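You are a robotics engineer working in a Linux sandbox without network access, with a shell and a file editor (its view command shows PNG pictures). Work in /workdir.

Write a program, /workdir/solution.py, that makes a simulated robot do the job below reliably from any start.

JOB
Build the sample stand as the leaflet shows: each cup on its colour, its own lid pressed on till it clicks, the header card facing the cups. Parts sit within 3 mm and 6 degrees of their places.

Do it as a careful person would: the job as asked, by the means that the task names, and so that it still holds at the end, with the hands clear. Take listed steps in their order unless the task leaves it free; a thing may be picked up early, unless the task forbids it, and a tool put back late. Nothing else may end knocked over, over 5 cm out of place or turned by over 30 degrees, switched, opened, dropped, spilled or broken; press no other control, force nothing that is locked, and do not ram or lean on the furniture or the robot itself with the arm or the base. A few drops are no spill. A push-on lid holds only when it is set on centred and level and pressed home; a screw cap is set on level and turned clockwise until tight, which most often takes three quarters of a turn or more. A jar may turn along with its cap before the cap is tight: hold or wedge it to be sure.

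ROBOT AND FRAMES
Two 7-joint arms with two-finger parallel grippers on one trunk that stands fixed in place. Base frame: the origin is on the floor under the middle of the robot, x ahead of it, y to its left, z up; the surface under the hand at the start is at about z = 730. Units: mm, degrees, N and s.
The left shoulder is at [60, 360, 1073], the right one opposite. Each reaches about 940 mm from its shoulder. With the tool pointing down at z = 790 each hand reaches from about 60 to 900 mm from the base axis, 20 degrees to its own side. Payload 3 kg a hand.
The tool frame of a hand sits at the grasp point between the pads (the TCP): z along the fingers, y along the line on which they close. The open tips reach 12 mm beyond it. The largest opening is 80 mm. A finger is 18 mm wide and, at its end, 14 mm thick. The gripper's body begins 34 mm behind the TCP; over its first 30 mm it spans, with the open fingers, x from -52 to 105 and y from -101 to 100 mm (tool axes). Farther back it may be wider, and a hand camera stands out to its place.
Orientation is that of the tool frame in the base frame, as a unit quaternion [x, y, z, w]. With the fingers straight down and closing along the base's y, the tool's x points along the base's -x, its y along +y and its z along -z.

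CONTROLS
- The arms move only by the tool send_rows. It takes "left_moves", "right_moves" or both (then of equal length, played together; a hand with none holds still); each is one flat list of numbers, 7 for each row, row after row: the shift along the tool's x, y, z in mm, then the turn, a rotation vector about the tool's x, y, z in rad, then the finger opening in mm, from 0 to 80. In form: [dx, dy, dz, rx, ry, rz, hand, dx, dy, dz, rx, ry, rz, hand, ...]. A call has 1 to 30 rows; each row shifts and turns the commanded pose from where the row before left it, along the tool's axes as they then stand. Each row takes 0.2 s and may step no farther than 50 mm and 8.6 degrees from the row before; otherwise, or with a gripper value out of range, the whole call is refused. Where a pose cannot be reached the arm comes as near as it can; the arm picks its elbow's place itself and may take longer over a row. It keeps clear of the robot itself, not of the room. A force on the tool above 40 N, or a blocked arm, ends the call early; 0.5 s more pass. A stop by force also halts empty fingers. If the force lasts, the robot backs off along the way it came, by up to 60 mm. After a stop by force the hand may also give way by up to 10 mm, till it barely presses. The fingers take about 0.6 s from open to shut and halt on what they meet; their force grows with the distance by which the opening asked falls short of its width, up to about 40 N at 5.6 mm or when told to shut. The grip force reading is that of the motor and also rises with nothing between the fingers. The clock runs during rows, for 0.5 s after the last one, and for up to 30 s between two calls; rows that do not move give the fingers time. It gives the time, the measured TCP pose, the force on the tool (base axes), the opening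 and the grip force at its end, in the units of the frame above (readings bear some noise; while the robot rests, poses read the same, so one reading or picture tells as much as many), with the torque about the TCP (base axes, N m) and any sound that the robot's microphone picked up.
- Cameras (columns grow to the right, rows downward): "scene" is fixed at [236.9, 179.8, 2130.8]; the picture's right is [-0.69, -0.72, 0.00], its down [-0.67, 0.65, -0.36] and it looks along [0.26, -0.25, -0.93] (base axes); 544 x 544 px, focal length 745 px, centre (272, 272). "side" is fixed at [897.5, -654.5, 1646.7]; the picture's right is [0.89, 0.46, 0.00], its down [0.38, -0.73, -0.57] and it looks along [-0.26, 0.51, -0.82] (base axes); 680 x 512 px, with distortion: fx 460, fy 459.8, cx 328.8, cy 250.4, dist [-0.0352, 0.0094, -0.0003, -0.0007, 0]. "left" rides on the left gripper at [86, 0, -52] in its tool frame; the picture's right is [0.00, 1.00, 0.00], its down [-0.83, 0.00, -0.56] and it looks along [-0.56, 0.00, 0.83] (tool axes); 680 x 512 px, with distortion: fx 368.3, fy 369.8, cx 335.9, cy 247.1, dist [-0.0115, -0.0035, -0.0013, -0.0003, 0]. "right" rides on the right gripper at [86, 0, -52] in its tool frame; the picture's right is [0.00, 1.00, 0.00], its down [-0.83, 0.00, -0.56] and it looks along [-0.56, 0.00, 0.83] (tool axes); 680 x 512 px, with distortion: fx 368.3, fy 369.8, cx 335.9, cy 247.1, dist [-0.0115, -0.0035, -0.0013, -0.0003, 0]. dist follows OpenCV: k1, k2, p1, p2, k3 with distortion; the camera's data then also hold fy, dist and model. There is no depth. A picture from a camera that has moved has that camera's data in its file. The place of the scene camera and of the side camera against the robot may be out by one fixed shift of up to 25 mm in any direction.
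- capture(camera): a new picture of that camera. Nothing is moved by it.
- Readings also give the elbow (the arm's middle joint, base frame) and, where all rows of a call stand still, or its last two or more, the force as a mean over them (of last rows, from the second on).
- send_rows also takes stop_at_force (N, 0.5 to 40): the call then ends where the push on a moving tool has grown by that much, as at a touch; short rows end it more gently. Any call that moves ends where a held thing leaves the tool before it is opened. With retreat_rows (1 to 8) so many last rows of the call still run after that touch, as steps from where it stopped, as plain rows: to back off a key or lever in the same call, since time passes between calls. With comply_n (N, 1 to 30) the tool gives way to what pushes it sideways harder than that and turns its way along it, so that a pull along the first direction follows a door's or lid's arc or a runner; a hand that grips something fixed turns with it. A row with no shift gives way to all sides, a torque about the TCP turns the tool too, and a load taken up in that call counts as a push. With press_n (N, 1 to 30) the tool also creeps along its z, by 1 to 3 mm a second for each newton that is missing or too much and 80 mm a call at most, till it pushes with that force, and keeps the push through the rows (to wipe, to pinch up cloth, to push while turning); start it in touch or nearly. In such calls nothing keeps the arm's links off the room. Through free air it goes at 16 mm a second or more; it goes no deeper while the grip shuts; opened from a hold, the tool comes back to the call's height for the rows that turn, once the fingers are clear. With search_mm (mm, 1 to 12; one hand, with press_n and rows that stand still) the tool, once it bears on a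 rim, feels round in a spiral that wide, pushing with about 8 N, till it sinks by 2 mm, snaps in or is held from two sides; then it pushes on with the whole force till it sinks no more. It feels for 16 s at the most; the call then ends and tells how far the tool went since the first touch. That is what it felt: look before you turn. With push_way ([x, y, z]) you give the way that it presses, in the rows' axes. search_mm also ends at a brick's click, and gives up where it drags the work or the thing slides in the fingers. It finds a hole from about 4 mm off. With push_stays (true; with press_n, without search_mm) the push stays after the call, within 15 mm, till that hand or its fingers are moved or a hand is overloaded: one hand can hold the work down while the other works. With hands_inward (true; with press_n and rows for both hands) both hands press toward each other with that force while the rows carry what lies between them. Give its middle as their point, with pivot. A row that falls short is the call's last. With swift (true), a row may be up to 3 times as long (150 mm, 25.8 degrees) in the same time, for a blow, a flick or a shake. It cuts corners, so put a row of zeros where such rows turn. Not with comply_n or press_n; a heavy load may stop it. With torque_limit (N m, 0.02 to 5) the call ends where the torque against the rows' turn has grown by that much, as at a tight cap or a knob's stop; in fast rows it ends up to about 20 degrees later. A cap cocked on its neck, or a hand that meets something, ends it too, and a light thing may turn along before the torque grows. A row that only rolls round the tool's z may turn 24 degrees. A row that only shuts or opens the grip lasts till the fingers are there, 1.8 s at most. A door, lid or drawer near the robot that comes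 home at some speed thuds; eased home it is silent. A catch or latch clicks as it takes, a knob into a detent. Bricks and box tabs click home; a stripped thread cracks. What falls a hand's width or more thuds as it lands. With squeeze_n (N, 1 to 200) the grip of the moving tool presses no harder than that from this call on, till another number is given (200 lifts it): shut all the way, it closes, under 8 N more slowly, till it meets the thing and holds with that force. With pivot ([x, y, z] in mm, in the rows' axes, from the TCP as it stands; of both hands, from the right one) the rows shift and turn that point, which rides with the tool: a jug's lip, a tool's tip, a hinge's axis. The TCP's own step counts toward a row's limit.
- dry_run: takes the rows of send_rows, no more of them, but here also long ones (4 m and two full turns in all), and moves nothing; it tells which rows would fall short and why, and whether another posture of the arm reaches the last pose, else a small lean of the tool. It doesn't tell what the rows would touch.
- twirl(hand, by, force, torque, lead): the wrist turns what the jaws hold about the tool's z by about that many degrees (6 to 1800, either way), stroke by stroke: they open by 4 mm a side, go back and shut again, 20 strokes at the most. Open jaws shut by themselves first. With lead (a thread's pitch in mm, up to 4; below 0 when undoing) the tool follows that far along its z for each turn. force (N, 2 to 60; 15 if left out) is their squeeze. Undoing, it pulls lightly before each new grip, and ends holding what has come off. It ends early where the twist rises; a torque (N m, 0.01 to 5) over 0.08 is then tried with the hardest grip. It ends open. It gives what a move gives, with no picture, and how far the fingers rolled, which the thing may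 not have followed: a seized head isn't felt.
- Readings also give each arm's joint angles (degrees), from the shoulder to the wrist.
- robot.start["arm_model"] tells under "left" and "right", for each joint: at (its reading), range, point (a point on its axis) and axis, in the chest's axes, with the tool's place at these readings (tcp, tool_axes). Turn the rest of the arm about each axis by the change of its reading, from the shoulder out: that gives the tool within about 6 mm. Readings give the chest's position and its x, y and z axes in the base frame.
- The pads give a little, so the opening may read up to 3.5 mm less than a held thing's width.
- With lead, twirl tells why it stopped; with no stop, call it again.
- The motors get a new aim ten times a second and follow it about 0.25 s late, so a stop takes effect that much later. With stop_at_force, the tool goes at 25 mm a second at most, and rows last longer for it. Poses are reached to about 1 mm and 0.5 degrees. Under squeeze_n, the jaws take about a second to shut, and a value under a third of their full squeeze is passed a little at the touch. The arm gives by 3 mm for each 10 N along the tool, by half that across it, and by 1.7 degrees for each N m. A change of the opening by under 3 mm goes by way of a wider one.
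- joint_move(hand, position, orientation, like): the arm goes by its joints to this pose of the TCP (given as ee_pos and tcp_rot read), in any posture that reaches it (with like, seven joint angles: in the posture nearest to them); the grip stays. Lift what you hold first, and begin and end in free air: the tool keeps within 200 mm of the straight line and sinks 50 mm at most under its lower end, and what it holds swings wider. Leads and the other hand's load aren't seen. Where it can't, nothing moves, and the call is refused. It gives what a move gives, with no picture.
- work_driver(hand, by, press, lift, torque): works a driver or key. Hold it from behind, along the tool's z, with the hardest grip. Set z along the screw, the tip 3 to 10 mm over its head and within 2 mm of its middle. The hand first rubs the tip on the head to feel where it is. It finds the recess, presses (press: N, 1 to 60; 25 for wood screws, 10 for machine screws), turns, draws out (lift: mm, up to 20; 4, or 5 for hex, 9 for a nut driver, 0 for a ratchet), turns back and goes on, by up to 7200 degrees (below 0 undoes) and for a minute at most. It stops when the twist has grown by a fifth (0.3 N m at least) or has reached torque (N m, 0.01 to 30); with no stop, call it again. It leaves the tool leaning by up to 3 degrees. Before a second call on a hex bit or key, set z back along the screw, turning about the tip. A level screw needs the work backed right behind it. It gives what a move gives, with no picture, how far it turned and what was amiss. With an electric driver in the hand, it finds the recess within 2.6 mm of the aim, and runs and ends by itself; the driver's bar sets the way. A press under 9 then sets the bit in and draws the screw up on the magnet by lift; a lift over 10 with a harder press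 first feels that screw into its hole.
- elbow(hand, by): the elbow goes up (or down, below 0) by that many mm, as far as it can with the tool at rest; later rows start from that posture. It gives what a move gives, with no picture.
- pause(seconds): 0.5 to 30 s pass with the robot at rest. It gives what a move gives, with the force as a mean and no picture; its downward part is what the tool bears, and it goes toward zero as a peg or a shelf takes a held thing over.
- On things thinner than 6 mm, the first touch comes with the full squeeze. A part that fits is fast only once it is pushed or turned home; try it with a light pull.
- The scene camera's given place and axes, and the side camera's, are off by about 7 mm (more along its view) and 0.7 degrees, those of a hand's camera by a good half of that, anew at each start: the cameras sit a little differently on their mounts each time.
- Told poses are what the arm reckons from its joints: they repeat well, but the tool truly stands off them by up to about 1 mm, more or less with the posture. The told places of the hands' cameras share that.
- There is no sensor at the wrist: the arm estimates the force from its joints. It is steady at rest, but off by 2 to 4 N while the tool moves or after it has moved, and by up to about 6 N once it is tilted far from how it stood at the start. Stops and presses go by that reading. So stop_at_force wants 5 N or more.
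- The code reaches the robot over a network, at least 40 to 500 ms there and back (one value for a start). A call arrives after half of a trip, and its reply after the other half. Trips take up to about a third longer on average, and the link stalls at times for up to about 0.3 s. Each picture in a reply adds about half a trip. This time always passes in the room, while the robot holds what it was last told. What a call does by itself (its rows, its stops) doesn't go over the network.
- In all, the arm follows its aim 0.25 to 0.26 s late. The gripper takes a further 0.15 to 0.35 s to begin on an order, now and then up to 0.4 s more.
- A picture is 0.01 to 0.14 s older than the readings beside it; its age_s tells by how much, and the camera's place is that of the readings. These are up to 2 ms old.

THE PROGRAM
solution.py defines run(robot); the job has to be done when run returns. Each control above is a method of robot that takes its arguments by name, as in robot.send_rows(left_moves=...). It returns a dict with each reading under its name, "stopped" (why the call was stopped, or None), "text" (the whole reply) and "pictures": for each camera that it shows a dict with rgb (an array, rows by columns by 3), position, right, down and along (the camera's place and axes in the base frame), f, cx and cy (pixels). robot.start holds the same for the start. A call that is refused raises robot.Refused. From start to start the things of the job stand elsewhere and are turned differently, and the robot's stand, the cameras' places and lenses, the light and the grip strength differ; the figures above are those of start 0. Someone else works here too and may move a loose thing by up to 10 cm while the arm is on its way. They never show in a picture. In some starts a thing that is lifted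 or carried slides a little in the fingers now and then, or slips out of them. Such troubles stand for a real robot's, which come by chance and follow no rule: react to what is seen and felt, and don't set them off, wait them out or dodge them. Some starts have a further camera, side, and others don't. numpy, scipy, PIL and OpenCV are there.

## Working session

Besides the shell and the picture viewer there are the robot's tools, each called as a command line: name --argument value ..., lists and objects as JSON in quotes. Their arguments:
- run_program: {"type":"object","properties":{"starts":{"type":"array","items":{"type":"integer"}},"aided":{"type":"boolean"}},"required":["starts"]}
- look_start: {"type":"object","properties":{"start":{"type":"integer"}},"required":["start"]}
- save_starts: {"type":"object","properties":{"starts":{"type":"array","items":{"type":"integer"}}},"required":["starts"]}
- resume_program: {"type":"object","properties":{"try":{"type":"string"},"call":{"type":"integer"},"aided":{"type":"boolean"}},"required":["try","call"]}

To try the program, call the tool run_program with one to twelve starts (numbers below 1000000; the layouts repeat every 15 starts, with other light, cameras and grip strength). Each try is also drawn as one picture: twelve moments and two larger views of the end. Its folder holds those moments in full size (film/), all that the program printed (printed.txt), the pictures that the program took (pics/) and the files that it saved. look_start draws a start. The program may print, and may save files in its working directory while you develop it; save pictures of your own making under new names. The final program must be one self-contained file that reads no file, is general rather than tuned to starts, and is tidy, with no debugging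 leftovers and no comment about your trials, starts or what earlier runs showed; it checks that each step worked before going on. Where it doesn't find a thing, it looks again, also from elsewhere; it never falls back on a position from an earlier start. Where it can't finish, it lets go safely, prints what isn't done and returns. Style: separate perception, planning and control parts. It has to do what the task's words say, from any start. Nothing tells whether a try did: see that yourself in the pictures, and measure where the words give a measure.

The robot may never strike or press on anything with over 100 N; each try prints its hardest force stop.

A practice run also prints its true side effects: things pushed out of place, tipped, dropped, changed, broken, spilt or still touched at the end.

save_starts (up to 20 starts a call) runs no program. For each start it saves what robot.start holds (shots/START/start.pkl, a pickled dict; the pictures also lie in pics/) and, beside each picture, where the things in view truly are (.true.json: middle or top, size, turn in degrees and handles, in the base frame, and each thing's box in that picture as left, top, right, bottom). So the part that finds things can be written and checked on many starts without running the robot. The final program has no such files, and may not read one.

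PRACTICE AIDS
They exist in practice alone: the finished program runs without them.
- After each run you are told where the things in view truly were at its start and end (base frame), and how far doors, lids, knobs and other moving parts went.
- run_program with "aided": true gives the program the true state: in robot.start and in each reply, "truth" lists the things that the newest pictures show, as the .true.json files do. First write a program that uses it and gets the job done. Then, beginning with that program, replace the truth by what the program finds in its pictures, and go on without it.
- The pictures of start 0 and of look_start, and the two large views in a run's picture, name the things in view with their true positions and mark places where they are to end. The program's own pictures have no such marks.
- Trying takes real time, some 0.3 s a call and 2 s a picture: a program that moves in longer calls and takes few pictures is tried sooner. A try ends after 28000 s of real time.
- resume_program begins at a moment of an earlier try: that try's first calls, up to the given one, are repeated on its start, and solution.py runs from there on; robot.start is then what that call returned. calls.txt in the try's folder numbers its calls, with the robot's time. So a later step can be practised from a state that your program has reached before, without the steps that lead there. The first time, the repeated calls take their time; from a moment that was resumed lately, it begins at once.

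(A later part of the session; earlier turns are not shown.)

```bash
cd /workdir; cat src/c_vision.py src/d_detect.py
```

```text
# ======================================================================================
# Perception: pictures, and fitting shapes to their edges
# ======================================================================================

FIXED = 1e-3

# Ranges of log(red / green), log(blue / green) and log(brightness), each less that of the table's mat.
TINTS = {
    'mat': ((-0.06, 0.055), (-0.07, 0.055), (-1.3, 0.5)),
    'shaded mat': ((-0.08, 0.10), (-0.09, 0.08), (-1.3, 0.5)),
    'side table': ((0.19, 0.27), (-0.085, -0.01), (-0.5, 0.7)),
    'wood': ((0.29, 0.70), (-0.50, -0.13), (-1.7, 1.0)),
    'shelf': ((0.16, 0.36), (-0.26, -0.03), (0.1, 1.3)),
    'peg': ((0.20, 0.64), (-0.14, 0.12), (-1.7, 0.1)),
    'paper': ((0.09, 0.27), (-0.03, 0.14), (-1.0, 1.3)),
    'pale': ((0.09, 0.27), (-0.10, 0.06), (-0.5, 1.3)),
    'teal': ((-0.40, -0.06), (0.03, 0.30), (-2.0, -0.3)),
    'yellow': ((0.15, 0.60), (-2.00, -0.48), (-1.7, 1.3)),
    'green': ((-1.00, -0.16), (-0.80, -0.11), (-2.0, 0.8)),
    'red': ((0.70, 2.00), (-0.35, 0.25), (-2.0, 0.8)),
    'blue': ((-1.00, -0.08), (0.33, 1.20), (-2.0, 0.8)),
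    'black': ((0.02, 0.27), (0.03, 0.26), (-3.0, -0.2)),
    'ink': ((-0.15, 0.27), (-0.15, 0.30), (-3.5, -1.05)),
}
BIT = {tint: 1 << index for index, tint in enumerate(TINTS)}
BIT['table'] = BIT['shaded mat'] | BIT['side table']


class Camera:
    """What is known of one hand's camera."""

    def __init__(self):
        self.mounts = []
        self.correction = np.eye(4)
        self.table_tint = None

    @property
    def told_mount(self):
        return twist(np.median(self.mounts, axis=0))


class Picture:
    """One picture of a hand camera."""

    def __init__(self, data, camera, tool, opening):
        self.camera, self.opening = camera, opening
        self.told = shift(*data['position'])
        self.told[:3, :3] = Rotation.from_matrix(np.array([data['right'], data['down'], data['along']]).T).as_matrix()
        camera.mounts.append(untwist(inverse(tool) @ self.told))
        self.tool = self.told @ inverse(camera.told_mount)
        self.nudge = np.eye(4)
        self.focal = np.array([data['f'], data.get('fy', data['f'])])
        self.centre = np.array([data['cx'], data['cy']]) - 0.4
        self.distortion = np.array(data.get('dist', np.zeros(5)), float)
        self.rgb = np.asarray(data['rgb'])
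        self.smooth = cv2.GaussianBlur(self.rgb.astype(np.float32), (0, 0), 0.8)
        self.size = np.array(self.rgb.shape[1::-1])
        self.grain = np.median(np.linalg.norm(self.smooth[::4, 1:] - self.smooth[::4, :-1], axis=2))
        self.fingers = finger_shape(opening)

    @property
    def pose(self):
        return self.told @ self.nudge @ self.camera.correction

    @property
    def eye(self):
        return self.pose[:3, 3]

    @property
    def hand(self):
        """The pose of the tool that carries the camera."""
        return self.told @ self.nudge @ inverse(self.told) @ self.tool

    def project(self, points):
        """Pixels of points in the base frame, and whether they lie in the picture."""
        local = apply(inverse(self.pose), points)
        depth = np.maximum(local[..., 2], 1.0)
        x, y = (np.clip(local[..., i] / depth, -1.5, 1.5) for i in (0, 1))
        k1, k2, p1, p2, k3 = self.distortion
        r2 = x * x + y * y
        radial = 1 + r2 * (k1 + r2 * (k2 + r2 * k3))
        bent = np.stack([x * radial + 2 * p1 * x * y + p2 * (r2 + 2 * x * x),
                         y * radial + p1 * (r2 + 2 * y * y) + 2 * p2 * x * y], -1)
        pixels = bent * self.focal + self.centre
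        return pixels, (local[..., 2] > 20) & np.all((pixels > 4) & (pixels < self.size - 5), axis=-1)

    def on_level(self, pixels, z):
        """Where the rays through these pixels meet a level plane."""
        matrix = np.array([[self.focal[0], 0, self.centre[0]], [0, self.focal[1], self.centre[1]], [0, 0, 1]])
        plain = cv2.undistortPoints(np.array(pixels, float).reshape(-1, 1, 2), matrix, self.distortion)[:, 0]
        rays = np.c_[plain, np.ones(len(plain))] @ self.pose[:3, :3].T
        return self.eye + rays * (z - self.eye[2]) / np.minimum(rays[:, 2:], -1e-3)

    @cached_property
    def hues(self):
        red, green, blue = cv2.split(cv2.GaussianBlur(self.smooth, (0, 0), 1.0) + 4)
        return np.log(np.dstack([red / green, blue / green, (red + green + blue) / 3]))

    @cached_property
    def tints(self):
        """For each pixel, one bit for each tint that it may be."""
        hues = self.hues - self.camera.table_tint.astype(np.float32)
        bits = np.zeros(self.rgb.shape[:2], np.uint16)
        for tint, ranges in TINTS.items():
            bits[cv2.inRange(hues, *np.array(ranges).T) > 0] |= BIT[tint]
        return bits

    def silhouette(self, pairs):
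        """The pixels that these (shape, pose) pairs take up."""
        mask = np.zeros(self.rgb.shape[:2], np.uint8)
        for shape, pose in pairs:
            for body, _ in shape.solids:
                corners = apply(pose, body.corners)
                if apply(inverse(self.pose), corners)[:, 2].max() > 20:
                    cv2.fillConvexPoly(mask, cv2.convexHull(self.project(corners)[0].round().astype(np.int32)), 1)
        return cv2.dilate(mask, np.ones((5, 5), np.uint8)) > 0

    def covered(self, points, others, grow=0.6):
        """Which points lie behind the fingers or behind other (shape, pose) pairs."""
        hidden = np.zeros(len(points), bool)
        for shape, pose in [(self.fingers, self.hand), *others]:
            into = inverse(pose)
            free = np.flatnonzero(~hidden)
            hidden[free] = shape.hides(apply(into, points[free]), apply(into, self.eye), grow)
        return hidden


def lookup(image, pixels):
    columns, rows = (np.clip(pixels[..., i].round().astype(int), 0, image.shape[1 - i] - 1) for i in (0, 1))
    return image[rows, columns]


def sample(image, pixels):
    pixels = np.asarray(pixels, np.float32)
    flat_pixels = pixels.reshape(-1, 2)
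    padded = np.resize(flat_pixels, (-(-len(flat_pixels) // 1024), 1024, 2))
    values = cv2.remap(image, padded, None, cv2.INTER_LINEAR, borderMode=cv2.BORDER_REPLICATE)
    return values.reshape(-1, *image.shape[2:])[:len(flat_pixels)].reshape(pixels.shape[:-1] + image.shape[2:])


class Outline:
    """The edge points of a shape that a picture should show."""

    def __init__(self, picture, shape, pose, others=(), own_fingers=False):
        self.picture = picture
        eye = apply(inverse(pose), picture.eye)
        points, tangents, rims = shape.edges(eye)
        keep = np.flatnonzero(picture.project(apply(pose, points))[1])
        if not own_fingers:
            keep = keep[~shape.hides(points[keep], eye)]
            keep = keep[~picture.covered(apply(pose, points[keep]), others)]
        self.points, self.tangents, self.rims = points[keep], tangents[keep], rims[keep]

    def __len__(self):
        return len(self.points)

    def place(self, pose):
        """The points in the base frame, their pixels, and the edges' normals in the picture."""
        points = apply(pose, self.points)
        pixels = self.picture.project(points)[0]
        along = self.picture.project(points + 0.2 * self.tangents @ pose[:3, :3].T)[0] - pixels
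        along /= np.linalg.norm(along, axis=1, keepdims=True) + 1e-9
        return points, pixels, np.c_[-along[:, 1], along[:, 0]]

    def match(self, pose, reach):
        """Looks across each edge, so many pixels to either side, for the edge in the picture."""
        picture = self.picture
        points, pixels, normals = self.place(pose)
        steps = np.arange(-reach - 1, reach + 1.01, 0.5)
        across = pixels[:, None] + steps[:, None] * normals[:, None]
        along = np.c_[normals[:, 1], -normals[:, 0]][:, None]
        profile = np.mean([sample(picture.smooth, across + k * along) for k in (-1.6, 0, 1.6)], axis=0)
        change = profile[:, 2:] - profile[:, :-2]
        slope = np.linalg.norm(change, axis=2) * ~(self.rims[:, None] & (change.sum(2) > 0))
        steps = steps[1:-1]
        peaks = np.zeros_like(slope)
        peaks[:, 1:-1] = slope[:, 1:-1] * ((slope[:, 1:-1] >= slope[:, 2:]) & (slope[:, 1:-1] > slope[:, :-2]))
        floor = 1.3 * picture.grain + 0.012 * profile.mean((1, 2))
        contrast = np.maximum(peaks / floor[:, None] - 1, 0)
        best = np.argmax(np.sqrt(np.minimum(contrast, 8)) * np.exp(-(steps / reach) ** 2), axis=1)
        rows, best = np.arange(len(best)), best.clip(1, len(steps) - 2)
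        before, peak, after = (slope[rows, best + k] for k in (-1, 0, 1))
        error = steps[best] + np.clip(0.25 * (before - after) / np.minimum(before - 2 * peak + after, -1e-6), -0.3, 0.3)
        certainty = np.clip(contrast[rows, best] / 2, 0, 1)

        local = apply(inverse(picture.pose), points)
        scaled = normals * picture.focal / local[:, 2:]
        pull = np.c_[scaled, -(scaled * local[:, :2]).sum(1) / local[:, 2]] @ picture.pose[:3, :3].T
        weight = certainty / (1 + (error / (0.25 * reach)) ** 2) ** 2
        return Matches(points, pull, error, weight, (certainty > 0.15) & (np.abs(error) < 1.0))


@dataclass
class Matches:
    """Edge points with their offsets in pixels, and the pixels per mm by which a shift moves them."""
    points: np.ndarray
    pull: np.ndarray
    error: np.ndarray
    weight: np.ndarray
    hit: np.ndarray

    def jacobian(self, frame):
        """How the offsets answer to a small twist of the points in this frame."""
        pull = self.pull @ frame[:3, :3]
        return np.c_[pull, np.radians(np.cross(apply(inverse(frame), self.points), pull))]


@dataclass
class Fit:
    pose: np.ndarray
    agreement: float
    points: int

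    def good(self, agreement=0.55, points=25):
        return self.agreement >= agreement and self.points >= points


def edge_score(outline, pose, moves):
    """How well the outline lies on the picture's edges after each of these shifts."""
    picture = outline.picture
    points, pixels, normals = outline.place(pose)
    pick = slice(None, None, max(1, len(points) // 160))
    points, pixels, normals, rims = points[pick], pixels[pick], normals[pick], outline.rims[pick]
    rates = np.stack([picture.project(points + axis)[0] - pixels for axis in np.eye(3)])
    moved = pixels + np.tensordot(moves, rates, 1)
    ahead, behind = sample(picture.smooth, moved + 1.2 * normals), sample(picture.smooth, moved - 1.2 * normals)
    floor = 4 * picture.grain + 0.06 * (ahead + behind).mean(-1)
    step = np.linalg.norm(ahead - behind, axis=-1) / floor * ~(rims & ((ahead - behind).sum(-1) > 0))
    return (step ** 2 / (1 + step ** 2)).mean(1) * len(outline)


def grid(reach, step, axes=np.eye(3)[:2]):
    ticks = np.arange(-reach, reach + step / 2, step)
    return np.array(list(itertools.product(ticks, repeat=len(axes)))) @ axes


def snap(shape, poses, pictures, moves, others=()):
    """Of these poses, each with each of the shifts, the one that fits the pictures best."""
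    best, best_score = poses[0], -1.0
    for pose in poses:
        outlines = [o for o in (Outline(p, shape, pose, others) for p in pictures) if len(o) > 8]
        if outlines:
            scores = sum(edge_score(o, pose, moves) for o in outlines) / (sum(map(len, outlines)) + 10)
            if scores.max() > best_score:
                best, best_score = shift(*moves[scores.argmax()]) @ pose, scores.max()
    return best


def refine(shape, pose, pictures, spread, others=(), reaches=(5, 3.5, 2.5, 2, 2), frame=None):
    """Fits a pose to the pictures' edges. The spread (mm and degrees, in the frame, by default the
    shape's own) is how far each of its six freedoms is expected to be off."""
    frame = pose if frame is None else frame
    stiffness, change = 1 / np.square(spread), np.zeros(6)
    fitted, matches = pose, []
    for index, reach in enumerate(reaches):
        if index in (0, 2):
            outlines = [o for o in (Outline(p, shape, fitted, others) for p in pictures) if len(o) > 8]
        if not outlines:
            return Fit(pose, 0.0, 0)
        normal, drive = np.diag(stiffness), -stiffness * change
        matches = [outline.match(fitted, reach) for outline in outlines]
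        for match in matches:
            jacobian = match.jacobian(frame @ twist(change))
            normal = normal + jacobian.T @ (jacobian * match.weight[:, None])
            drive = drive + jacobian.T @ (match.weight * match.error)
        change = change + np.linalg.solve(normal, drive)
        fitted = frame @ twist(change) @ inverse(frame) @ pose
    hits = np.concatenate([match.hit for match in matches])
    return Fit(fitted, hits.mean(), len(hits))


def calibrate_on_fingers(camera, pictures):
    """Finds the camera's shift on its mount from where its pictures show the fingers."""
    camera.correction = np.eye(4)
    for reach, step in ((12, 0.8), (0.8, 0.2)):
        moves = grid(reach, step, np.eye(3))
        score = 0
        for picture in pictures:
            outline = Outline(picture, picture.fingers, picture.hand, own_fingers=True)
            score = score + edge_score(outline, picture.hand, -moves @ picture.pose[:3, :3].T)
        camera.correction = camera.correction @ shift(*moves[np.argmax(score)])


def adjust(pictures, things, reaches=(6, 4, 3, 2, 2)):
    """Fits the cameras' mounts, the things on the table and the table's height to all pictures at once.
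    Returns the change of that height."""
    cameras = list({id(p.camera): p.camera for p in pictures}.values())
    spreads = ([[5, 5, 5, 0.6, 0.6, 0.6]] * len(cameras) + [[0.35, 0.35, 0.35, 0.04, 0.04, 0.04]] * len(pictures)
               + [[5, 5, FIXED, FIXED, FIXED, 5]] * len(things) + [[FIXED, FIXED, 5, FIXED, FIXED, FIXED]])
    stiffness = 1 / np.square(np.ravel(spreads))
    slot = {id(item): 6 * i + np.arange(6) for i, item in enumerate([*cameras, *pictures, *things, None])}
    change = np.zeros(len(stiffness))
    for item in cameras:
        change[slot[id(item)]] = untwist(item.correction)
    for item in pictures:
        change[slot[id(item)]] = untwist(item.nudge)
    for index, reach in enumerate(reaches):
        if index in (0, 2):
            outlines = [(None, Outline(p, p.fingers, p.hand, own_fingers=True)) for p in pictures]
            outlines += [(t, Outline(p, t.shape, t.pose, blockers(p, t.shape, t.pose, things, t)))
                         for p in pictures for t in things if p.project(t.pose[:3, 3])[1] or t.radius > 100]
        normal, drive = np.diag(stiffness), -stiffness * change
        for thing, outline in outlines:
            picture = outline.picture
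            if len(outline) < 12:
                continue
            match = outline.match(picture.hand if thing is None else thing.pose, reach)
            blocks = [(picture.camera, -match.jacobian(picture.pose))]
            if thing is not None:
                blocks += [(picture, -match.jacobian(picture.told)), (thing, match.jacobian(thing.pose)),
                           (None, match.jacobian(np.eye(4)))]
            columns = np.concatenate([slot[id(item)] for item, _ in blocks])
            jacobian = np.hstack([block for _, block in blocks])
            weight = match.weight * min(1.0, 150 / len(outline)) * (0.3 if thing is None else 1.0)
            normal[np.ix_(columns, columns)] += jacobian.T @ (jacobian * weight[:, None])
            drive[columns] += jacobian.T @ (weight * match.error)
        step = np.linalg.solve(normal, drive)
        change += step
        for item in cameras:
            item.correction = item.correction @ twist(step[slot[id(item)]])
        for item in pictures:
            item.nudge = item.nudge @ twist(step[slot[id(item)]])
        for item in things:
            item.pose = shift(z=step[-4]) @ item.pose @ twist(step[slot[id(item)]])
    return change[-4]


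def blockers(picture, shape, pose, things, itself=None):
    """The (shape, pose) pairs of those things that may stand between the camera and a shape."""
    corners = shape.corners()
    middle = apply(pose, corners.mean(0)) - picture.eye
    distance = np.linalg.norm(middle)
    spread = np.arctan2(np.linalg.norm(corners - corners.mean(0), axis=1).max(), distance)
    found = []
    for thing in things:
        if thing is not itself and thing.pose is not None:
            other = thing.middle - picture.eye
            angle = np.arccos(np.clip(other @ middle / np.linalg.norm(other) / distance, -1, 1))
            if angle < spread + np.arcsin(min(1.0, thing.radius / np.linalg.norm(other))):
                found.append((thing.shape, thing.pose))
    return found



# ======================================================================================
# Perception: finding the parts
# ======================================================================================

WORK_AREA = np.array([[270, -640], [1000, 640]])
ON_TABLE = (4, 4, FIXED, FIXED, FIXED, 5)
STANDING = (3, 3, 0.4, FIXED, FIXED, 3)
STAND_AT_REST = (1, 1, 0.4, 0.03, 0.03, 0.2)
PLAY = (0.8, 0.8, FIXED, FIXED, FIXED, 0.5)
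SEATED = (1.5, 1.5, 0.5, 0.6, 0.6, 1)
IN_HAND = (3, 0.3, 3, 0.5, 3, 0.5)
SOFT_IN_HAND = (0.05, 0.3, 3, 0.5, 3, FIXED)


def learn_table_tint(camera, pictures, level):
    """The mat is the commonest colour in the middle of the table."""
    spots = lattice(range(370, 830, 12), range(-400, 400, 12), [level])
    hues = []
    for picture in pictures:
        pixels, inside = picture.project(spots)
        hues.append(sample(picture.hues, pixels[inside]))
    hues = np.vstack(hues)
    tint = np.median(hues, axis=0)
    for width in (0.12, 0.06, 0.04):
        tint = np.median(hues[np.abs(hues - tint)[:, :2].max(1) < width], axis=0)
    camera.table_tint = tint


def paint_match(picture, shape, poses, blind, occlusion=False):
    """For each pose and each of the shape's patches: the shares of its spots that are seen with the
    right and with a wrong colour."""
    poses = np.asarray(poses)
    right, wrong = [], []
    for tint, spots, wanted in shape.patches:
        if occlusion:
            spots = spots[shape.faces(spots, apply(inverse(poses[0]), picture.eye))]
        pixels, seen = picture.project(spots @ poses[:, :3, :3].transpose(0, 2, 1) + poses[:, None, :3, 3])
        seen &= ~lookup(blind, pixels)
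        agrees = (lookup(picture.tints, pixels) & BIT[tint] > 0) == wanted
        right.append((seen & agrees).sum(1) / max(len(spots), 3))
        wrong.append((seen & ~agrees).sum(1) / max(len(spots), 3))
    return np.transpose(right), np.transpose(wrong)


def paint_score(picture, shape, poses, blind, occlusion=False):
    right, wrong = paint_match(picture, shape, poses, blind, occlusion)
    return (right - wrong).mean(1)


def blobs(picture, tint, blind, level):
    """The middles and areas, on a level plane, of the picture's patches of one tint."""
    mask = ((picture.tints & BIT[tint] > 0) & ~blind).astype(np.uint8)
    mask = cv2.morphologyEx(mask, cv2.MORPH_OPEN, np.ones((3, 3), np.uint8))
    mask = cv2.morphologyEx(mask, cv2.MORPH_CLOSE, np.ones((3, 3), np.uint8))
    for contour in cv2.findContours(mask, cv2.RETR_LIST, cv2.CHAIN_APPROX_SIMPLE)[0]:
        if cv2.contourArea(contour) > 70:
            moments = cv2.moments(cv2.convexHull(picture.on_level(contour, level)[:, :2].astype(np.float32)))
            middle = np.array([moments['m10'], moments['m01']]) / max(moments['m00'], 1.0)
            if np.all((middle > WORK_AREA[0]) & (middle < WORK_AREA[1])):
                yield middle, moments['m00']


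def guesses(thing, views, level, count):
    """The poses on the table at which patches of colour suggest the thing, the likeliest first."""
    shape, found = thing.shape, []
    turns = np.array([turn('z', yaw) for yaw in np.arange(0, max(shape.period, 1), min(15, 350 / thing.radius))])
    for picture, blind in views:
        patches = {}
        for tint, point, area in shape.marks:
            if (tint, point[2]) not in patches:
                patches[tint, point[2]] = list(blobs(picture, tint, blind, level + point[2]))
            for middle, size in patches[tint, point[2]]:
                if 0.35 < size / area < 2.6:
                    poses = shift(*middle, level) @ turns @ shift(*-point[:2])
                    scores = paint_score(picture, shape, poses, blind)
                    found.append((scores.max(), poses[scores.argmax()]))
    rated = []
    for _, pose in sorted(found, key=lambda guess: -guess[0])[:40]:
        rated.append((sum(max(0.0, paint_score(p, shape, [pose], blind)[0]) ** 2 for p, blind in views), pose))
    kept = []
    for _, pose in sorted(rated, key=lambda guess: -guess[0]):
        if all(gap(pose, other)[0] > 18 or (shape.period == 360 and gap(pose, other)[1] > 90) for other in kept):
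            kept.append(pose)
    return kept[:count]


def centre_on_paint(thing, pose, views):
    """Moves a pose over the table to where the thing's colours agree best with the pictures."""
    views = [(p, blind) for p, blind in views if paint_match(p, thing.shape, [pose], blind)[0].mean() > 0.2]
    for step in (4.0, 1.5):
        yaws = np.arange(-2, 3) * min(3 * step, 60 * step / thing.radius) if thing.shape.period else [0]
        moves = sorted(lattice(step * np.arange(-2, 3), step * np.arange(-2, 3), yaws), key=np.linalg.norm)
        poses = [pose @ flat(x, y, 0, yaw) for x, y, yaw in moves]
        scores = np.zeros(len(poses))
        for picture, blind in views:
            scores += np.maximum(paint_score(picture, thing.shape, poses, blind, True), 0) ** 2
        pose = poses[scores.argmax()]
    return pose


def support(thing, pose, picture, blind, others):
    """From 0 to 1: how well a picture bears out this pose, by colours and by edges."""
    right, wrong = (shares[0] for shares in paint_match(picture, thing.shape, [pose], blind, True))
    seen = right + wrong
    outline = Outline(picture, thing.shape, pose, others)
    if seen.mean() < 0.3 or len(outline) < 20:
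        return 0.0
    colours = right[seen > 0.2] / seen[seen > 0.2]
    edges = outline.match(pose, 2.5).hit.mean()
    colours = (colours.mean() + np.quantile(colours, thing.shape.doubtful)) / 2
    return seen.mean() * np.clip((colours - 0.6) / 0.35, 0, 1) * np.clip((edges - 0.35) / 0.5, 0, 1)


def known(things, itself=None):
    return [(t.shape, t.pose) for t in things if t is not itself and t.pose is not None]


def views_of(pictures, others):
    """Each picture with the pixels that the fingers or other things take up."""
    return [(picture, picture.silhouette([(picture.fingers, picture.hand), *others])) for picture in pictures]


def examine(thing, pose, views, others):
    """Fits a rough pose on the table to the nearest views. Returns their support and the pose."""
    views = [(p, blind) for p, blind in views if paint_score(p, thing.shape, [pose], blind, True)[0] > 0.15]
    views = sorted(views, key=lambda view: np.linalg.norm(view[0].eye - pose[:3, 3]))[:4]
    pictures = [picture for picture, _ in views]
    pose = snap(thing.shape, [pose], pictures, grid(4.8, 0.8), others)
    pose = refine(thing.shape, pose, pictures, ON_TABLE, others, (3.5, 3, 2.5, 2)).pose
    return sum(support(thing, pose, p, blind, others) for p, blind in views), pose


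def find(thing, pictures, things, level):
    """The pose on the table that the pictures support best, and that support."""
    others = known(things, thing)
    views = views_of(pictures, others)
    poses = [centre_on_paint(thing, pose, views) for pose in guesses(thing, views, level + thing.shape.stand, 4)]
    found = [examine(thing, pose, views, others) for pose in (thing.pose, *poses) if pose is not None]
    return max(found, key=lambda entry: entry[0], default=(0.0, None))


def confirm(thing, pose, pictures, others, spread, frame=None, reach=2.4):
    """Fits a pose that is known to a few mm to close pictures."""
    fits = [refine(thing.shape, start, pictures, spread, others, frame=frame)
            for start in (pose, snap(thing.shape, [pose], pictures, grid(reach, 0.4), others))]
    return max(fits, key=lambda fit: fit.agreement)


def fit_in_hand(shape, held, picture, others, spread):
    """The pose in the tool frame of a shape between the fingers, where it may have slid or swung."""
    hand = picture.hand
    fit = refine(shape, hand @ held, [picture], spread, others, (8, 6, 4, 3, 2, 2), hand)
    if not fit.good(0.65):
        swings = [hand @ turn('y', angle) @ held for angle in sorted(np.arange(-15, 16, 2.5), key=abs)]
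        pose = snap(shape, swings, [picture], grid(12, 0.6, hand[:3, [0, 2]].T), others)
        fit = max(fit, refine(shape, pose, [picture], spread, others, (6, 4, 3, 2, 2), hand), key=lambda fit: fit.agreement)
    return Fit(inverse(hand) @ fit.pose, fit.agreement, fit.points)


class Surroundings:
    """All that stands about besides the parts (leaflet, wall, the neighbours' things), as a height map.
    Space is free where a picture shows the bare table or a part behind it."""

    CELL = 8.0

    def __init__(self, pictures, things, level):
        self.origin = np.array([200.0, -760.0, level])
        count = np.array([112, 190, 42])
        floor = self.origin + self.CELL * lattice(range(count[0]), range(count[1]), [0])
        filled = np.ones((count[2], len(floor)), bool)
        for picture in pictures:
            sight = self._free_sight(picture, things)
            for layer, cells in enumerate(filled):
                open_cells = np.flatnonzero(cells)
                points = floor[open_cells] + [0, 0, layer * self.CELL]
                pixels, inside = picture.project(points)
                cells[open_cells[inside & (np.linalg.norm(points - picture.eye, axis=1) < lookup(sight, pixels))]] = False
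        self.heights = self.CELL * np.cumprod(filled, axis=0).sum(0).reshape(count[:2])
        self._limit_heights()
        solid = self.CELL * np.arange(count[2]) < self.heights[..., None]
        self.room = self.CELL * (ndimage.distance_transform_edt(~solid) - 0.5)

    @staticmethod
    def _free_sight(picture, things):
        """For each pixel, how far its ray is known to meet none of the surroundings."""
        sight = np.where(picture.tints & (BIT['mat'] | BIT['side table']) > 0, 750, 0).astype(np.float32)
        for thing in things:
            if thing.pose is not None:
                behind = 40 if thing.kind == 'card' else thing.radius + 20
                sight[picture.silhouette([(thing.shape, thing.pose)])] = np.linalg.norm(thing.middle - picture.eye) + behind
        sight = cv2.erode(cv2.dilate(sight, np.ones((3, 3))), np.ones((7, 7)))
        _, labels, stats, _ = cv2.connectedComponentsWithStats((sight > 0).astype(np.uint8))
        sight[(stats[labels, cv2.CC_STAT_AREA] < 0.04 * sight.size) | picture.silhouette([(picture.fingers, picture.hand)])] = 0
        return sight

    def _limit_heights(self):
        """The pictures only bound the heights. Wide things are leaflets that lean back to the wall; the rest is low."""
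        free = ndimage.binary_opening(self.heights == 0, np.ones((2, 2)))
        rows = np.arange(len(free))[:, None]
        front = np.maximum.accumulate(np.where(free, rows, -1), axis=0)
        heights = np.where((front >= 0) & ndimage.binary_opening(self.heights > 0, np.ones((2, 2))), self.heights, 0.0)
        wide = ndimage.binary_opening(ndimage.maximum_filter1d(heights > 0, 6, axis=0), np.ones((1, 32))) & (heights > 0)
        ramp = 1.8 * self.CELL * np.cumsum(np.maximum.accumulate(wide, axis=0), axis=0) - 10
        self.heights = np.where(ramp > 0, ramp, np.minimum(heights, 72))
        self.heights[np.flatnonzero(free.sum(1) > 20).max():] = np.inf

    def distance(self, points):
        cells = (points - self.origin) / self.CELL
        return ndimage.map_coordinates(self.room, cells.T, order=1, mode='nearest')
```

```bash
cd /workdir; cat src/e_plan.py src/f_control.py
```

```text
# ======================================================================================
# Planning: grips, reach, clearance and routes
# ======================================================================================

SIDES = {'left': 1, 'right': -1}
DOWN = turn('y', 180)
ARM_LENGTH, WRIST_BEHIND, WRIST_OFFSET = 719.0, 207.0, 88.0
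ROLL_MIDDLE, ROLL_RANGE = -45.0, 166.0
FINGER_TIP, FINGER_HALF = 12.0, 9.0


def shoulder(side):
    return np.array([60.0, 360.0 * SIDES[side], 1073.0])


def wrist(side, tool):
    """Where the wrist joint is, and the way from the tool's axis to it."""
    axis = tool[:3, 2]
    behind = tool[:3, 3] - WRIST_BEHIND * axis
    way = shoulder(side) - behind
    way -= (way @ axis) * axis
    way /= np.linalg.norm(way)
    return behind + WRIST_OFFSET * way, way


def reach_margin(side, tool):
    return ARM_LENGTH - np.linalg.norm(wrist(side, tool)[0] - shoulder(side))


def roll(side, tool):
    """The last joint's turn from the middle of its range, counted about the vertical."""
    x, y, _ = wrist(side, tool)[1] @ tool[:3, :3]
    return wrap(np.degrees(np.arctan2(y, x)) - SIDES[side] * ROLL_MIDDLE)


def heading(side, tool, near):
    """The tool's yaw, unwrapped the way the wrist has to turn if its roll is near a given one."""
    x, y, _ = tool[:3, 3] - shoulder(side)
    return np.degrees(np.arctan2(y, x)) + near + wrap(roll(side, tool) - near)


def route(side, start, goal, height, start_roll=None, step=150.0):
    """Poses up to a height, straight across with the wrist turning the way in which it is free, and down."""
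    up, over = (shift(z=max(0.0, height - pose[2, 3])) @ pose for pose in (start, goal))
    start_roll = roll(side, start) if start_roll is None else start_roll
    yaw = heading(side, over, roll(side, goal)) - heading(side, up, start_roll)
    rest = untwist(inverse(turn('z', yaw) @ up) @ over)[3:]
    poses = []
    for share in np.linspace(0, 1, int(max(abs(yaw) * 3, gap(up, over)[0]) / step) + 2):
        pose = turn('z', share * yaw) @ up @ twist([0, 0, 0, *(share * rest)])
        pose[:3, 3] = up[:3, 3] + share * (over - up)[:3, 3]
        poses.append(pose)
    return [*poses, goal]


def sledge_path(start, goal):
    """Poses by which the card drags its holder along: it can only turn it, and push it at right angles."""
    x, y, _ = (goal - start)[:3, 3]
    length, first = np.hypot(x, y), yaw_of(start)
    square = first + wrap(np.degrees(np.arctan2(y, x)) + 90 - first, 180)
    last = square + wrap(yaw_of(goal) - square)
    keys = np.array([[0, first], [0, square], [1, square], [1, last]])
    path = []
    for before, after in zip(keys, keys[1:]):
        count = int(np.max(np.abs(after - before) * [length / 15, 1 / 8])) + 1
        for share, yaw in np.linspace(before, after, count + 1)[1:]:
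            path.append(flat(*(start[:3, 3] + share * np.array([x, y, 0])), yaw))
    return path


def surface(xs, ys, zs, step):
    """Points on the surface of a box."""
    points = lattice(*(np.linspace(lo, hi, int(np.ceil(abs(hi - lo) / step)) + 1) for lo, hi in (xs, ys, zs)))
    return points[((points == points.min(0)) | (points == points.max(0))).any(1)]


HAND_POINTS = np.vstack([surface(span(24), span(101), (-46, -34), 12), surface(span(31), span(101), (-100, -56), 15),
                         surface((-52, -25), span(17), (-80, -40), 14), surface((68, 105), span(14), (-75, -35), 14),
                         surface(span(50), span(101), (-145, -115), 30), lattice((42, 55), [0], (-58, -72)),
                         *(ring(52, z, 16) for z in range(-250, -99, 25))])
SLEDGE_POINTS = np.vstack([surface(span(80), span(2.5), (0, 30), 10), surface(span(40), span(25), (-2, 15), 10)])
BALL = np.vstack([ring(np.cos(a), np.sin(a), 12) for a in np.radians([-75, -45, -15, 15])])


def finger_points(opening):
    tip = surface(span(FINGER_HALF), (0, 14), (-5, FINGER_TIP), 4.7)
    shank = np.vstack([surface(span(10), (y - 10, y), (z, z), 5) for y, z in ((17, -10), (20, -15), (23.5, -20), (27, -26))])
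    finger = np.r_[tip, shank] + [0, opening / 2, 0]
    return np.r_[finger, finger * [1, -1, 1]]


@dataclass
class Grip:
    """The tool's pose in a part's frame. A rough grip serves only to bring the part nearer."""
    tool: np.ndarray
    width: float
    cost: float = 0.0
    rough: bool = False


def both_ways(*values):
    return [0] + [sign * value for value in values for sign in (1, -1)]


def from_above(x, y, floor, yaw, lean=0.0):
    """A tool pose over a point with the fingertips down to a floor, leaning about the closing axis."""
    sin, cos = np.sin(np.radians(lean)), np.cos(np.radians(lean))
    return flat(x, y, floor + FINGER_TIP * cos + FINGER_HALF * abs(sin), yaw) @ DOWN @ turn('y', lean)


def grips(thing):
    """The ways to hold a part, leaving out those that its symmetries give."""
    if thing.kind == 'upright':
        return [Grip(flat(0, 0, height, yaw) @ DOWN @ turn('y', lean), width, cost + abs(lean) / 6)
                for yaw, height, width, cost in ((90, 39, 17.6, 0), (0, 44, 21.7, 1.5)) for lean in both_ways(10, 20)]
    if thing.kind == 'shelf':
        return [Grip(from_above(x, 0, 0.7, yaw + half), width, cost)
                for x, yaw, width, cost in ((-4, 0, 57.8, 0), (21.7, 90, 25.5, 6)) for half in (0, 180)]
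    if thing.kind == 'peg':
        found = [Grip(from_above(0, -21.5, 0.7, yaw), PEG_SIDE, cost) for yaw, cost in ((-90, 0), (90, 2))]
        for lean in both_ways(10, 20, 28, 34, 39, 44):
            found += [Grip(from_above(0, y, 0.7, 90, lean), PEG_SIDE, abs(lean) / 8 + abs(y) / 15, True) for y in both_ways(12, 23)]
            found.append(Grip(from_above(0, 0, 0.7, 0, lean), 2 * PEG_HALF, abs(lean) / 8 + 3, True))
        return found
    if thing.kind == 'cup':
        height = max(SHELF_TOP - BASE_TOP + FINGER_TIP + 2.5, CUP_HEIGHT[thing.colour] - 4)
        return [Grip(flat(0, 0, height + abs(lean) / 8) @ DOWN @ turn('y', lean), 2 * CUP_RADIUS[thing.colour],
                     abs(lean) / 5, abs(lean) > 10) for lean in both_ways(8, 18)]
    if thing.kind == 'lid':
        return [Grip(from_above(0, 0, 0.7, 0, lean), 2 * LID_RADIUS[thing.colour], abs(lean) / 5, lean != 0)
                for lean in both_ways(8, 15, 24)]
    return [Grip(flat(x, 0, CARD_HEIGHT - 10, yaw) @ DOWN @ turn('y', lean), 5.0, abs(x) / 30 + abs(lean) / 8)
            for x in both_ways(35, 65) for yaw in (0, 180) for lean in both_ways(15, 30)]


def symmetries(thing):
    return [turn('z', yaw) for yaw in range(0, 360, thing.shape.period or 15)]


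@dataclass
class Pick:
    """How a hand takes a part: it comes down to a pose, and shuts there or at a second one."""
    side: str
    grip: Grip
    tool: np.ndarray
    opening: float
    cost: float
    second: np.ndarray = None


@dataclass
class Plan:
    """A pick, the poses through which the part then goes, and the parts that have to make way first."""
    thing: Thing
    pick: Pick
    path: list
    cost: float
    obstacles: list = ()

    @property
    def target(self):
        return self.path[-1]


class Planner:
    """Chooses arm, grip and wrist turn so that a part can be taken and set down without touching anything."""

    def __init__(self, things, surroundings, level):
        self.things, self.surroundings, self.level = things, surroundings, level

    def room(self, points, ignore=()):
        """How far the points are from the parts and the surroundings."""
        least = self.surroundings.distance(points).min()
        for thing in self.things:
            if thing.pose is not None and thing not in ignore:
                near = points[np.linalg.norm(points - thing.middle, axis=1) < thing.radius + 25]
                if len(near):
                    least = min(least, thing.shape.distance(apply(inverse(thing.pose), near)).min())
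        return min(least, 25.0)

    def clearance(self, side, tool, opening, thing, ignore=()):
        """The least room round the hand while it comes straight down to a pose at which it holds the thing."""
        rise = lattice([0], [0], (0, 14, 28, 45, 70))[:, None]
        joint = wrist(side, tool)[0]
        forearm = (shoulder(side) + [0, 0, 150] - joint) / 730
        body = np.vstack([apply(tool, HAND_POINTS), *(joint + 62 * BALL + length * forearm for length in (0, 60, 120))])
        fingers = apply(tool, finger_points(opening))
        return min(self.room((fingers + rise).reshape(-1, 3), [thing, *ignore]),
                   self.room((body + rise[::2]).reshape(-1, 3), [thing, *ignore]) - 4, body[:, 2].min() - self.level - 4)

    def cost(self, side, tool, opening, thing, ignore=()):
        """How awkward a pose is; infinite where it can't be taken. With the tool leaning far, the elbow's
        swing widens the wrist's range."""
        margin, spare = reach_margin(side, tool), ROLL_RANGE - abs(roll(side, tool))
        if margin < (0 if spare > -6 else 10) or (spare < 10 and tilt_of(tool) > 155):
            return np.inf
        room = self.clearance(side, tool, opening, thing, ignore)
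        if room < 1.0:
            return np.inf
        return (max(0, 35 - margin) ** 2 / 300 + max(0, 42 - spare) ** 2 / 250 + max(0, 16 - room) ** 2 / 30
                + max(0, -SIDES[side] * tool[1, 3]) / 200)

    def picks(self, thing, side, grip, ignore=()):
        """The ways to take the part with this grip. Fingers that come askew turn a peg or an upright
        straight as they shut."""
        skews = [0]
        if thing.kind in ('peg', 'upright') and (grip.width < 20 or grip.rough):
            skews = both_ways(9, 18, 27, 36) if grip.width < 20 else both_ways(5, 10)
        found = []
        for symmetry in symmetries(thing):
            tool, ways = thing.pose @ symmetry @ grip.tool, []
            for skew, (play, extra) in itertools.product(skews, ((14, 0), (6, 2))):
                cost = grip.cost + abs(skew) / 6 + extra
                if cost < min((way.cost for way in ways), default=np.inf):
                    angle, centre = np.radians(abs(skew)), shift(*tool[:3, 3])
                    opening = min(80, grip.width / np.cos(angle) + 2 * FINGER_HALF * np.tan(angle) + play)
                    askew = centre @ turn('z', skew) @ inverse(centre) @ tool
                    ways.append(Pick(side, grip, askew, opening, cost + self.cost(side, askew, opening, thing, ignore)))
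            if thing.kind == 'card':
                ways += self.tipping_picks(thing, side, grip)
            found.append(min(ways, key=lambda way: way.cost))
        return [way for way in found if np.isfinite(way.cost)]

    def tipping_picks(self, card, side, grip):
        """A hand that leans outward reaches farther; it then tips card and holder toward itself."""
        toward = np.sign(apply(inverse(card.pose), shoulder(side))[1])
        edge, top = shift(0, toward * HOLDER_HALF, -CARD_SEAT), shift(*grip.tool[:3, 3])
        found = []
        for angle in range(3, 22, 3):
            tool = card.pose @ top @ turn('x', -toward * 1.5 * angle) @ inverse(top) @ grip.tool
            second = card.pose @ edge @ turn('x', -toward * angle) @ inverse(edge) @ grip.tool
            opening = 17 + 0.6 * angle
            cost = max(self.cost(side, pose, opening, card) for pose in (tool, second))
            found.append(Pick(side, grip, tool, opening, grip.cost + 1 + angle / 3 + cost, second))
        return found

    def plans(self, thing, targets, ignore=(), rough=False):
        """The plans that bring a part to one of the (pose, cost) targets, the cheapest first."""
        found = []
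        for grip in sorted(grips(thing), key=lambda grip: grip.cost):
            if (grip.rough and not rough) or grip.cost > min((plan.cost for plan in found), default=np.inf) + 1:
                continue
            for side in SIDES:
                picks = self.picks(thing, side, grip)
                places = [(extra + self.cost(side, pose @ grip.tool, grip.width + 8, thing, ignore), pose)
                          for pose, extra in targets if picks]
                pairs = [Plan(thing, pick, [pose], pick.cost + cost
                              + abs(roll(side, pick.tool) - roll(side, pose @ grip.tool)) / 300)
                         for pick in picks for cost, pose in places if np.isfinite(cost)]
                found += sorted(pairs, key=lambda plan: plan.cost)[:3]
        return sorted(found, key=lambda plan: plan.cost)

    def carrying_height(self, side, start, start_roll, goal, load):
        """The lowest height of the tool at which the hand and the points of its load clear all on their way."""
        points = np.vstack([HAND_POINTS, finger_points(30), load])
        hang = max((pose[2, 3] - apply(pose, points)[:, 2].min()) for pose in (start, goal))
        for height in self.level + hang + np.arange(75, 160, 20):
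            swept = np.vstack([apply(pose, points) for pose in route(side, start, goal, height, start_roll, 30.0)[:-1]])
            if self.room(swept) > 14:
                break
        return height

    def free_spots(self, thing):
        """Places on the table with room round the part that both arms reach, the roomiest first."""
        spots = lattice(range(380, 740, 24), range(-288, 289, 24), [self.level + 8])
        room = self.surroundings.distance(spots)
        for other in self.things:
            if other is not thing and other.pose is not None:
                height = other.middle[2] - self.level
                room = np.minimum(room, other.shape.distance(apply(inverse(other.pose), spots + [0, 0, height - 8])) - height / 2)
        margins = np.array([min(reach_margin(side, shift(*spot) @ DOWN) for side in SIDES) for spot in spots])
        merit = np.minimum(room, thing.radius + 55) + np.minimum(margins, 40)
        order = [i for i in np.argsort(-merit) if room[i] > thing.radius + 8 and margins[i] > 5]
        kept = []
        for spot in spots[order]:
            if all(np.linalg.norm(spot - other) > 60 for other in kept):
                kept.append(spot)
        return [shift(x, y, self.level) for x, y, _ in kept]

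    def best_picks(self, thing, ignore=()):
        """The few easiest ways to take a part at all."""
        found = []
        for grip in sorted(grips(thing), key=lambda grip: grip.cost):
            if grip.cost < min((pick.cost for pick in found), default=np.inf) + 1:
                found += [pick for side in SIDES for pick in self.picks(thing, side, grip, ignore)]
        return sorted(found, key=lambda pick: pick.cost)[:4]

    def relays(self, thing, targets, ignore=()):
        """Plans that set the part down where a second plan can take it to its target."""
        here = thing.pose
        for spot in self.free_spots(thing)[:6] if self.best_picks(thing) else ():
            stops = []
            for yaw in range(0, thing.shape.period or 1, 45):
                thing.pose = spot @ turn('z', yaw)
                onward = self.plans(thing, targets, ignore)
                if onward:
                    stops += [(thing.pose @ symmetry, onward[0].cost) for symmetry in symmetries(thing)]
            thing.pose = here
            found = self.plans(thing, stops, rough=True) if stops else []
            if found:
                return found
        return []

    def asides(self, thing, path):
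        """Plans that set a part down away from the card's path."""
        spots = [spot for spot in self.free_spots(thing) if min(gap(spot, pose)[0] for pose in path) > 130]
        return self.plans(thing, [(spot @ symmetry, 0) for spot in spots[:3] for symmetry in symmetries(thing)], rough=True)

    def drags(self, card, holder, goals):
        """Plans that drag the card in its holder to one of the (pose, cost) goals."""
        lids = [t for t in self.things if t.kind == 'lid' and t.pose is not None and t.seat is None]
        least = min(8, self.room(apply(card.pose, SLEDGE_POINTS), [card, holder, *lids]) - 1)
        courses = []
        for goal, cost in goals:
            path = sledge_path(card.pose, goal)
            swept = np.vstack([apply(pose, SLEDGE_POINTS) for pose in path])
            if self.room(swept, [card, holder, *lids]) > least:
                obstacles = [lid for lid in lids if lid.shape.distance(apply(inverse(lid.pose), swept)).min() < 10]
                courses.append((cost + len(path) / 6 + 3 * len(obstacles), path, obstacles))
        picks = [pick for grip in grips(card) if grip.cost < 2.5 for side in SIDES
                 for pick in self.picks(card, side, grip) if pick.second is None]
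        found = []
        for cost, path, obstacles in sorted(courses, key=lambda course: course[0]):
            for pick in picks:
                worst = max(self.cost(pick.side, pose @ pick.grip.tool, pick.opening, card) for pose in path[::-3])
                if np.isfinite(worst):
                    found.append(Plan(card, pick, path, cost + pick.cost + worst, obstacles))
            if len(found) > 8:
                break
        return sorted(found, key=lambda plan: plan.cost)

    def clearings(self, thing, card, holder):
        """Plans that drag the card out of the way to a part."""
        picks = self.best_picks(thing, [card, holder])
        here, goals = card.pose, []
        for distance, bearing, yaw in itertools.product(range(50, 251, 40), range(0, 360, 30), range(-90, 91, 30)):
            goal = here @ turn('z', bearing) @ shift(distance) @ turn('z', yaw - bearing)
            if picks and goal[0, 3] < here[0, 3] + 20:
                card.pose = goal
                goals.append((goal, min(self.cost(p.side, p.tool, p.opening, thing, [holder]) for p in picks)))
        card.pose = here
        return self.drags(card, holder, [(goal, cost) for goal, cost in goals if np.isfinite(cost)])


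# ======================================================================================
# Control: one arm's moves, grip and camera
# ======================================================================================

class Trouble(Exception):
    """A step went wrong in a way that another try may mend."""


class Link:
    """The robot, its newest readings, and a count of the snaps and clicks that it has heard."""

    def __init__(self, robot):
        self.robot, self.readings, self.snaps = robot, robot.start, 0

    def call(self, control, **arguments):
        reply = getattr(self.robot, control)(**arguments)
        if 'left_ee_pos' in reply:
            self.readings = reply
        self.snaps += bool(re.search('heard:.*(snap|click)', reply['text']))
        return reply


def rows_through(start, poses, step, angle=8.0):
    """Row steps (mm and rad, along the tool's axes) that lead in straight lines through the poses."""
    rows = []
    for goal in poses:
        change = untwist(inverse(start) @ goal)
        count = int(max(np.linalg.norm(change[:3]) / step, np.linalg.norm(change[3:]) / angle)) + 1
        for index in range(count):
            turned = twist([0, 0, 0, *(change[3:] * index / count)])
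            rows.append([*(change[:3] / count @ turned[:3, :3]), *np.radians(change[3:] / count)])
        start = goal
    return rows


class Arm:
    def __init__(self, link, side):
        self.link, self.side = link, side
        self.camera = Camera()
        self.opening = 80.0
        self.exact = None

    def read(self, name):
        return self.link.readings[f'{self.side}_{name}']

    @property
    def pose(self):
        """The tool's pose; a picture taken since the last move tells its turn more finely than the readings."""
        if self.exact is not None:
            return self.exact
        pose = shift(*self.read('ee_pos'))
        pose[:3, :3] = Rotation.from_quat(self.read('tcp_rot')).as_matrix()
        return pose

    @property
    def width(self):
        return self.read('width')

    @property
    def force(self):
        return np.array(self.read('ft_force'))

    @property
    def roll(self):
        return SIDES[self.side] * (self.read('joint angles')[-1] - ROLL_MIDDLE)

    def route(self, goal, height):
        return route(self.side, self.pose, goal, height, self.roll)

    def moves(self, rows):
        return {f'{self.side}_moves': [float(value) for row in rows for value in (*row, self.opening)]}

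    def send(self, rows, **options):
        """Plays the rows. Returns the last reply."""
        self.exact = None
        for first in range(0, len(rows), 30):
            reply = self.link.call('send_rows', **self.moves(rows[first:first + 30]), **options)
            if reply['stopped']:
                break
        return reply

    def still(self, count=1, **options):
        return self.send([[0.0] * 6] * count, **options)

    def reaches(self, poses):
        rows = rows_through(self.pose, poses, 400, 70)
        return 'every row is in reach' in self.link.call('dry_run', **self.moves(rows[:30]))['text']

    def move(self, *poses, step=45.0):
        """Moves through free air."""
        stopped = self.send(rows_through(self.pose, poses, step))['stopped']
        if stopped:
            raise Trouble(f'the {self.side} arm was stopped: {stopped}')

    def shift_rows(self, shifts, step):
        return rows_through(self.pose, [shift(*total) @ self.pose for total in np.cumsum(shifts, axis=0)], step)

    def slide(self, *shifts, step=20.0, **options):
        """Shifts the tool along the base's axes and leaves its turn alone."""
        stopped = self.send(self.shift_rows(shifts, step), **options)['stopped']
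        if stopped:
            raise Trouble(f'the {self.side} arm was stopped: {stopped}')

    def feel(self, way, force=6.0, step=3.0):
        """Moves slowly by a shift or till it touches. Returns how far short it stopped."""
        goal = self.pose[:3, 3] + way
        self.send(self.shift_rows([way], step), stop_at_force=force)
        return (goal - self.pose[:3, 3]) @ way / np.linalg.norm(way)

    def press(self, way, force, seconds=0.6, **options):
        """Pushes in a direction with a force."""
        self.still(round(seconds / 0.2), press_n=force, push_way=(way @ self.pose[:3, :3]).tolist(), **options)

    def settle(self, goal, back, point=(0, 0, 0), tolerance=0.35, tries=5):
        """Brings a point that rides with the tool (in its axes) to its place at the goal. The arm moves in
        small jumps, so it backs off and comes again till it is near enough."""
        way = back / np.linalg.norm(back)
        self.move(goal, step=10.0)
        if gap(goal, self.pose)[1] > 0.55:
            self.move(shift(*back) @ goal, goal, step=10.0)
        for _ in range(tries):
            error = apply(goal, point) - apply(self.pose, point)
            if np.linalg.norm(error - (error @ way) * way) < tolerance and abs(error @ way) < 1.2:
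                break
            self.slide(back + 0.75 * error, -back)

    def shut(self, force):
        """Shuts the fingers and waits till they stand still. Returns their opening."""
        self.opening = 0.0
        self.still(2, squeeze_n=force)
        for _ in range(6 if force < 8 else 0):
            before = self.width
            self.still(4)
            if before - self.width < 0.4:
                break
        return self.width

    def open(self, opening):
        self.opening = float(min(opening, 80))
        self.still(2)

    def look(self):
        data = self.link.call('capture', camera=self.side)['pictures'][self.side]
        picture = Picture(data, self.camera, self.pose, self.width) if self.exact is None else \
            Picture(data, self.camera, self.exact, self.width)
        self.exact = picture.tool
        return picture
```

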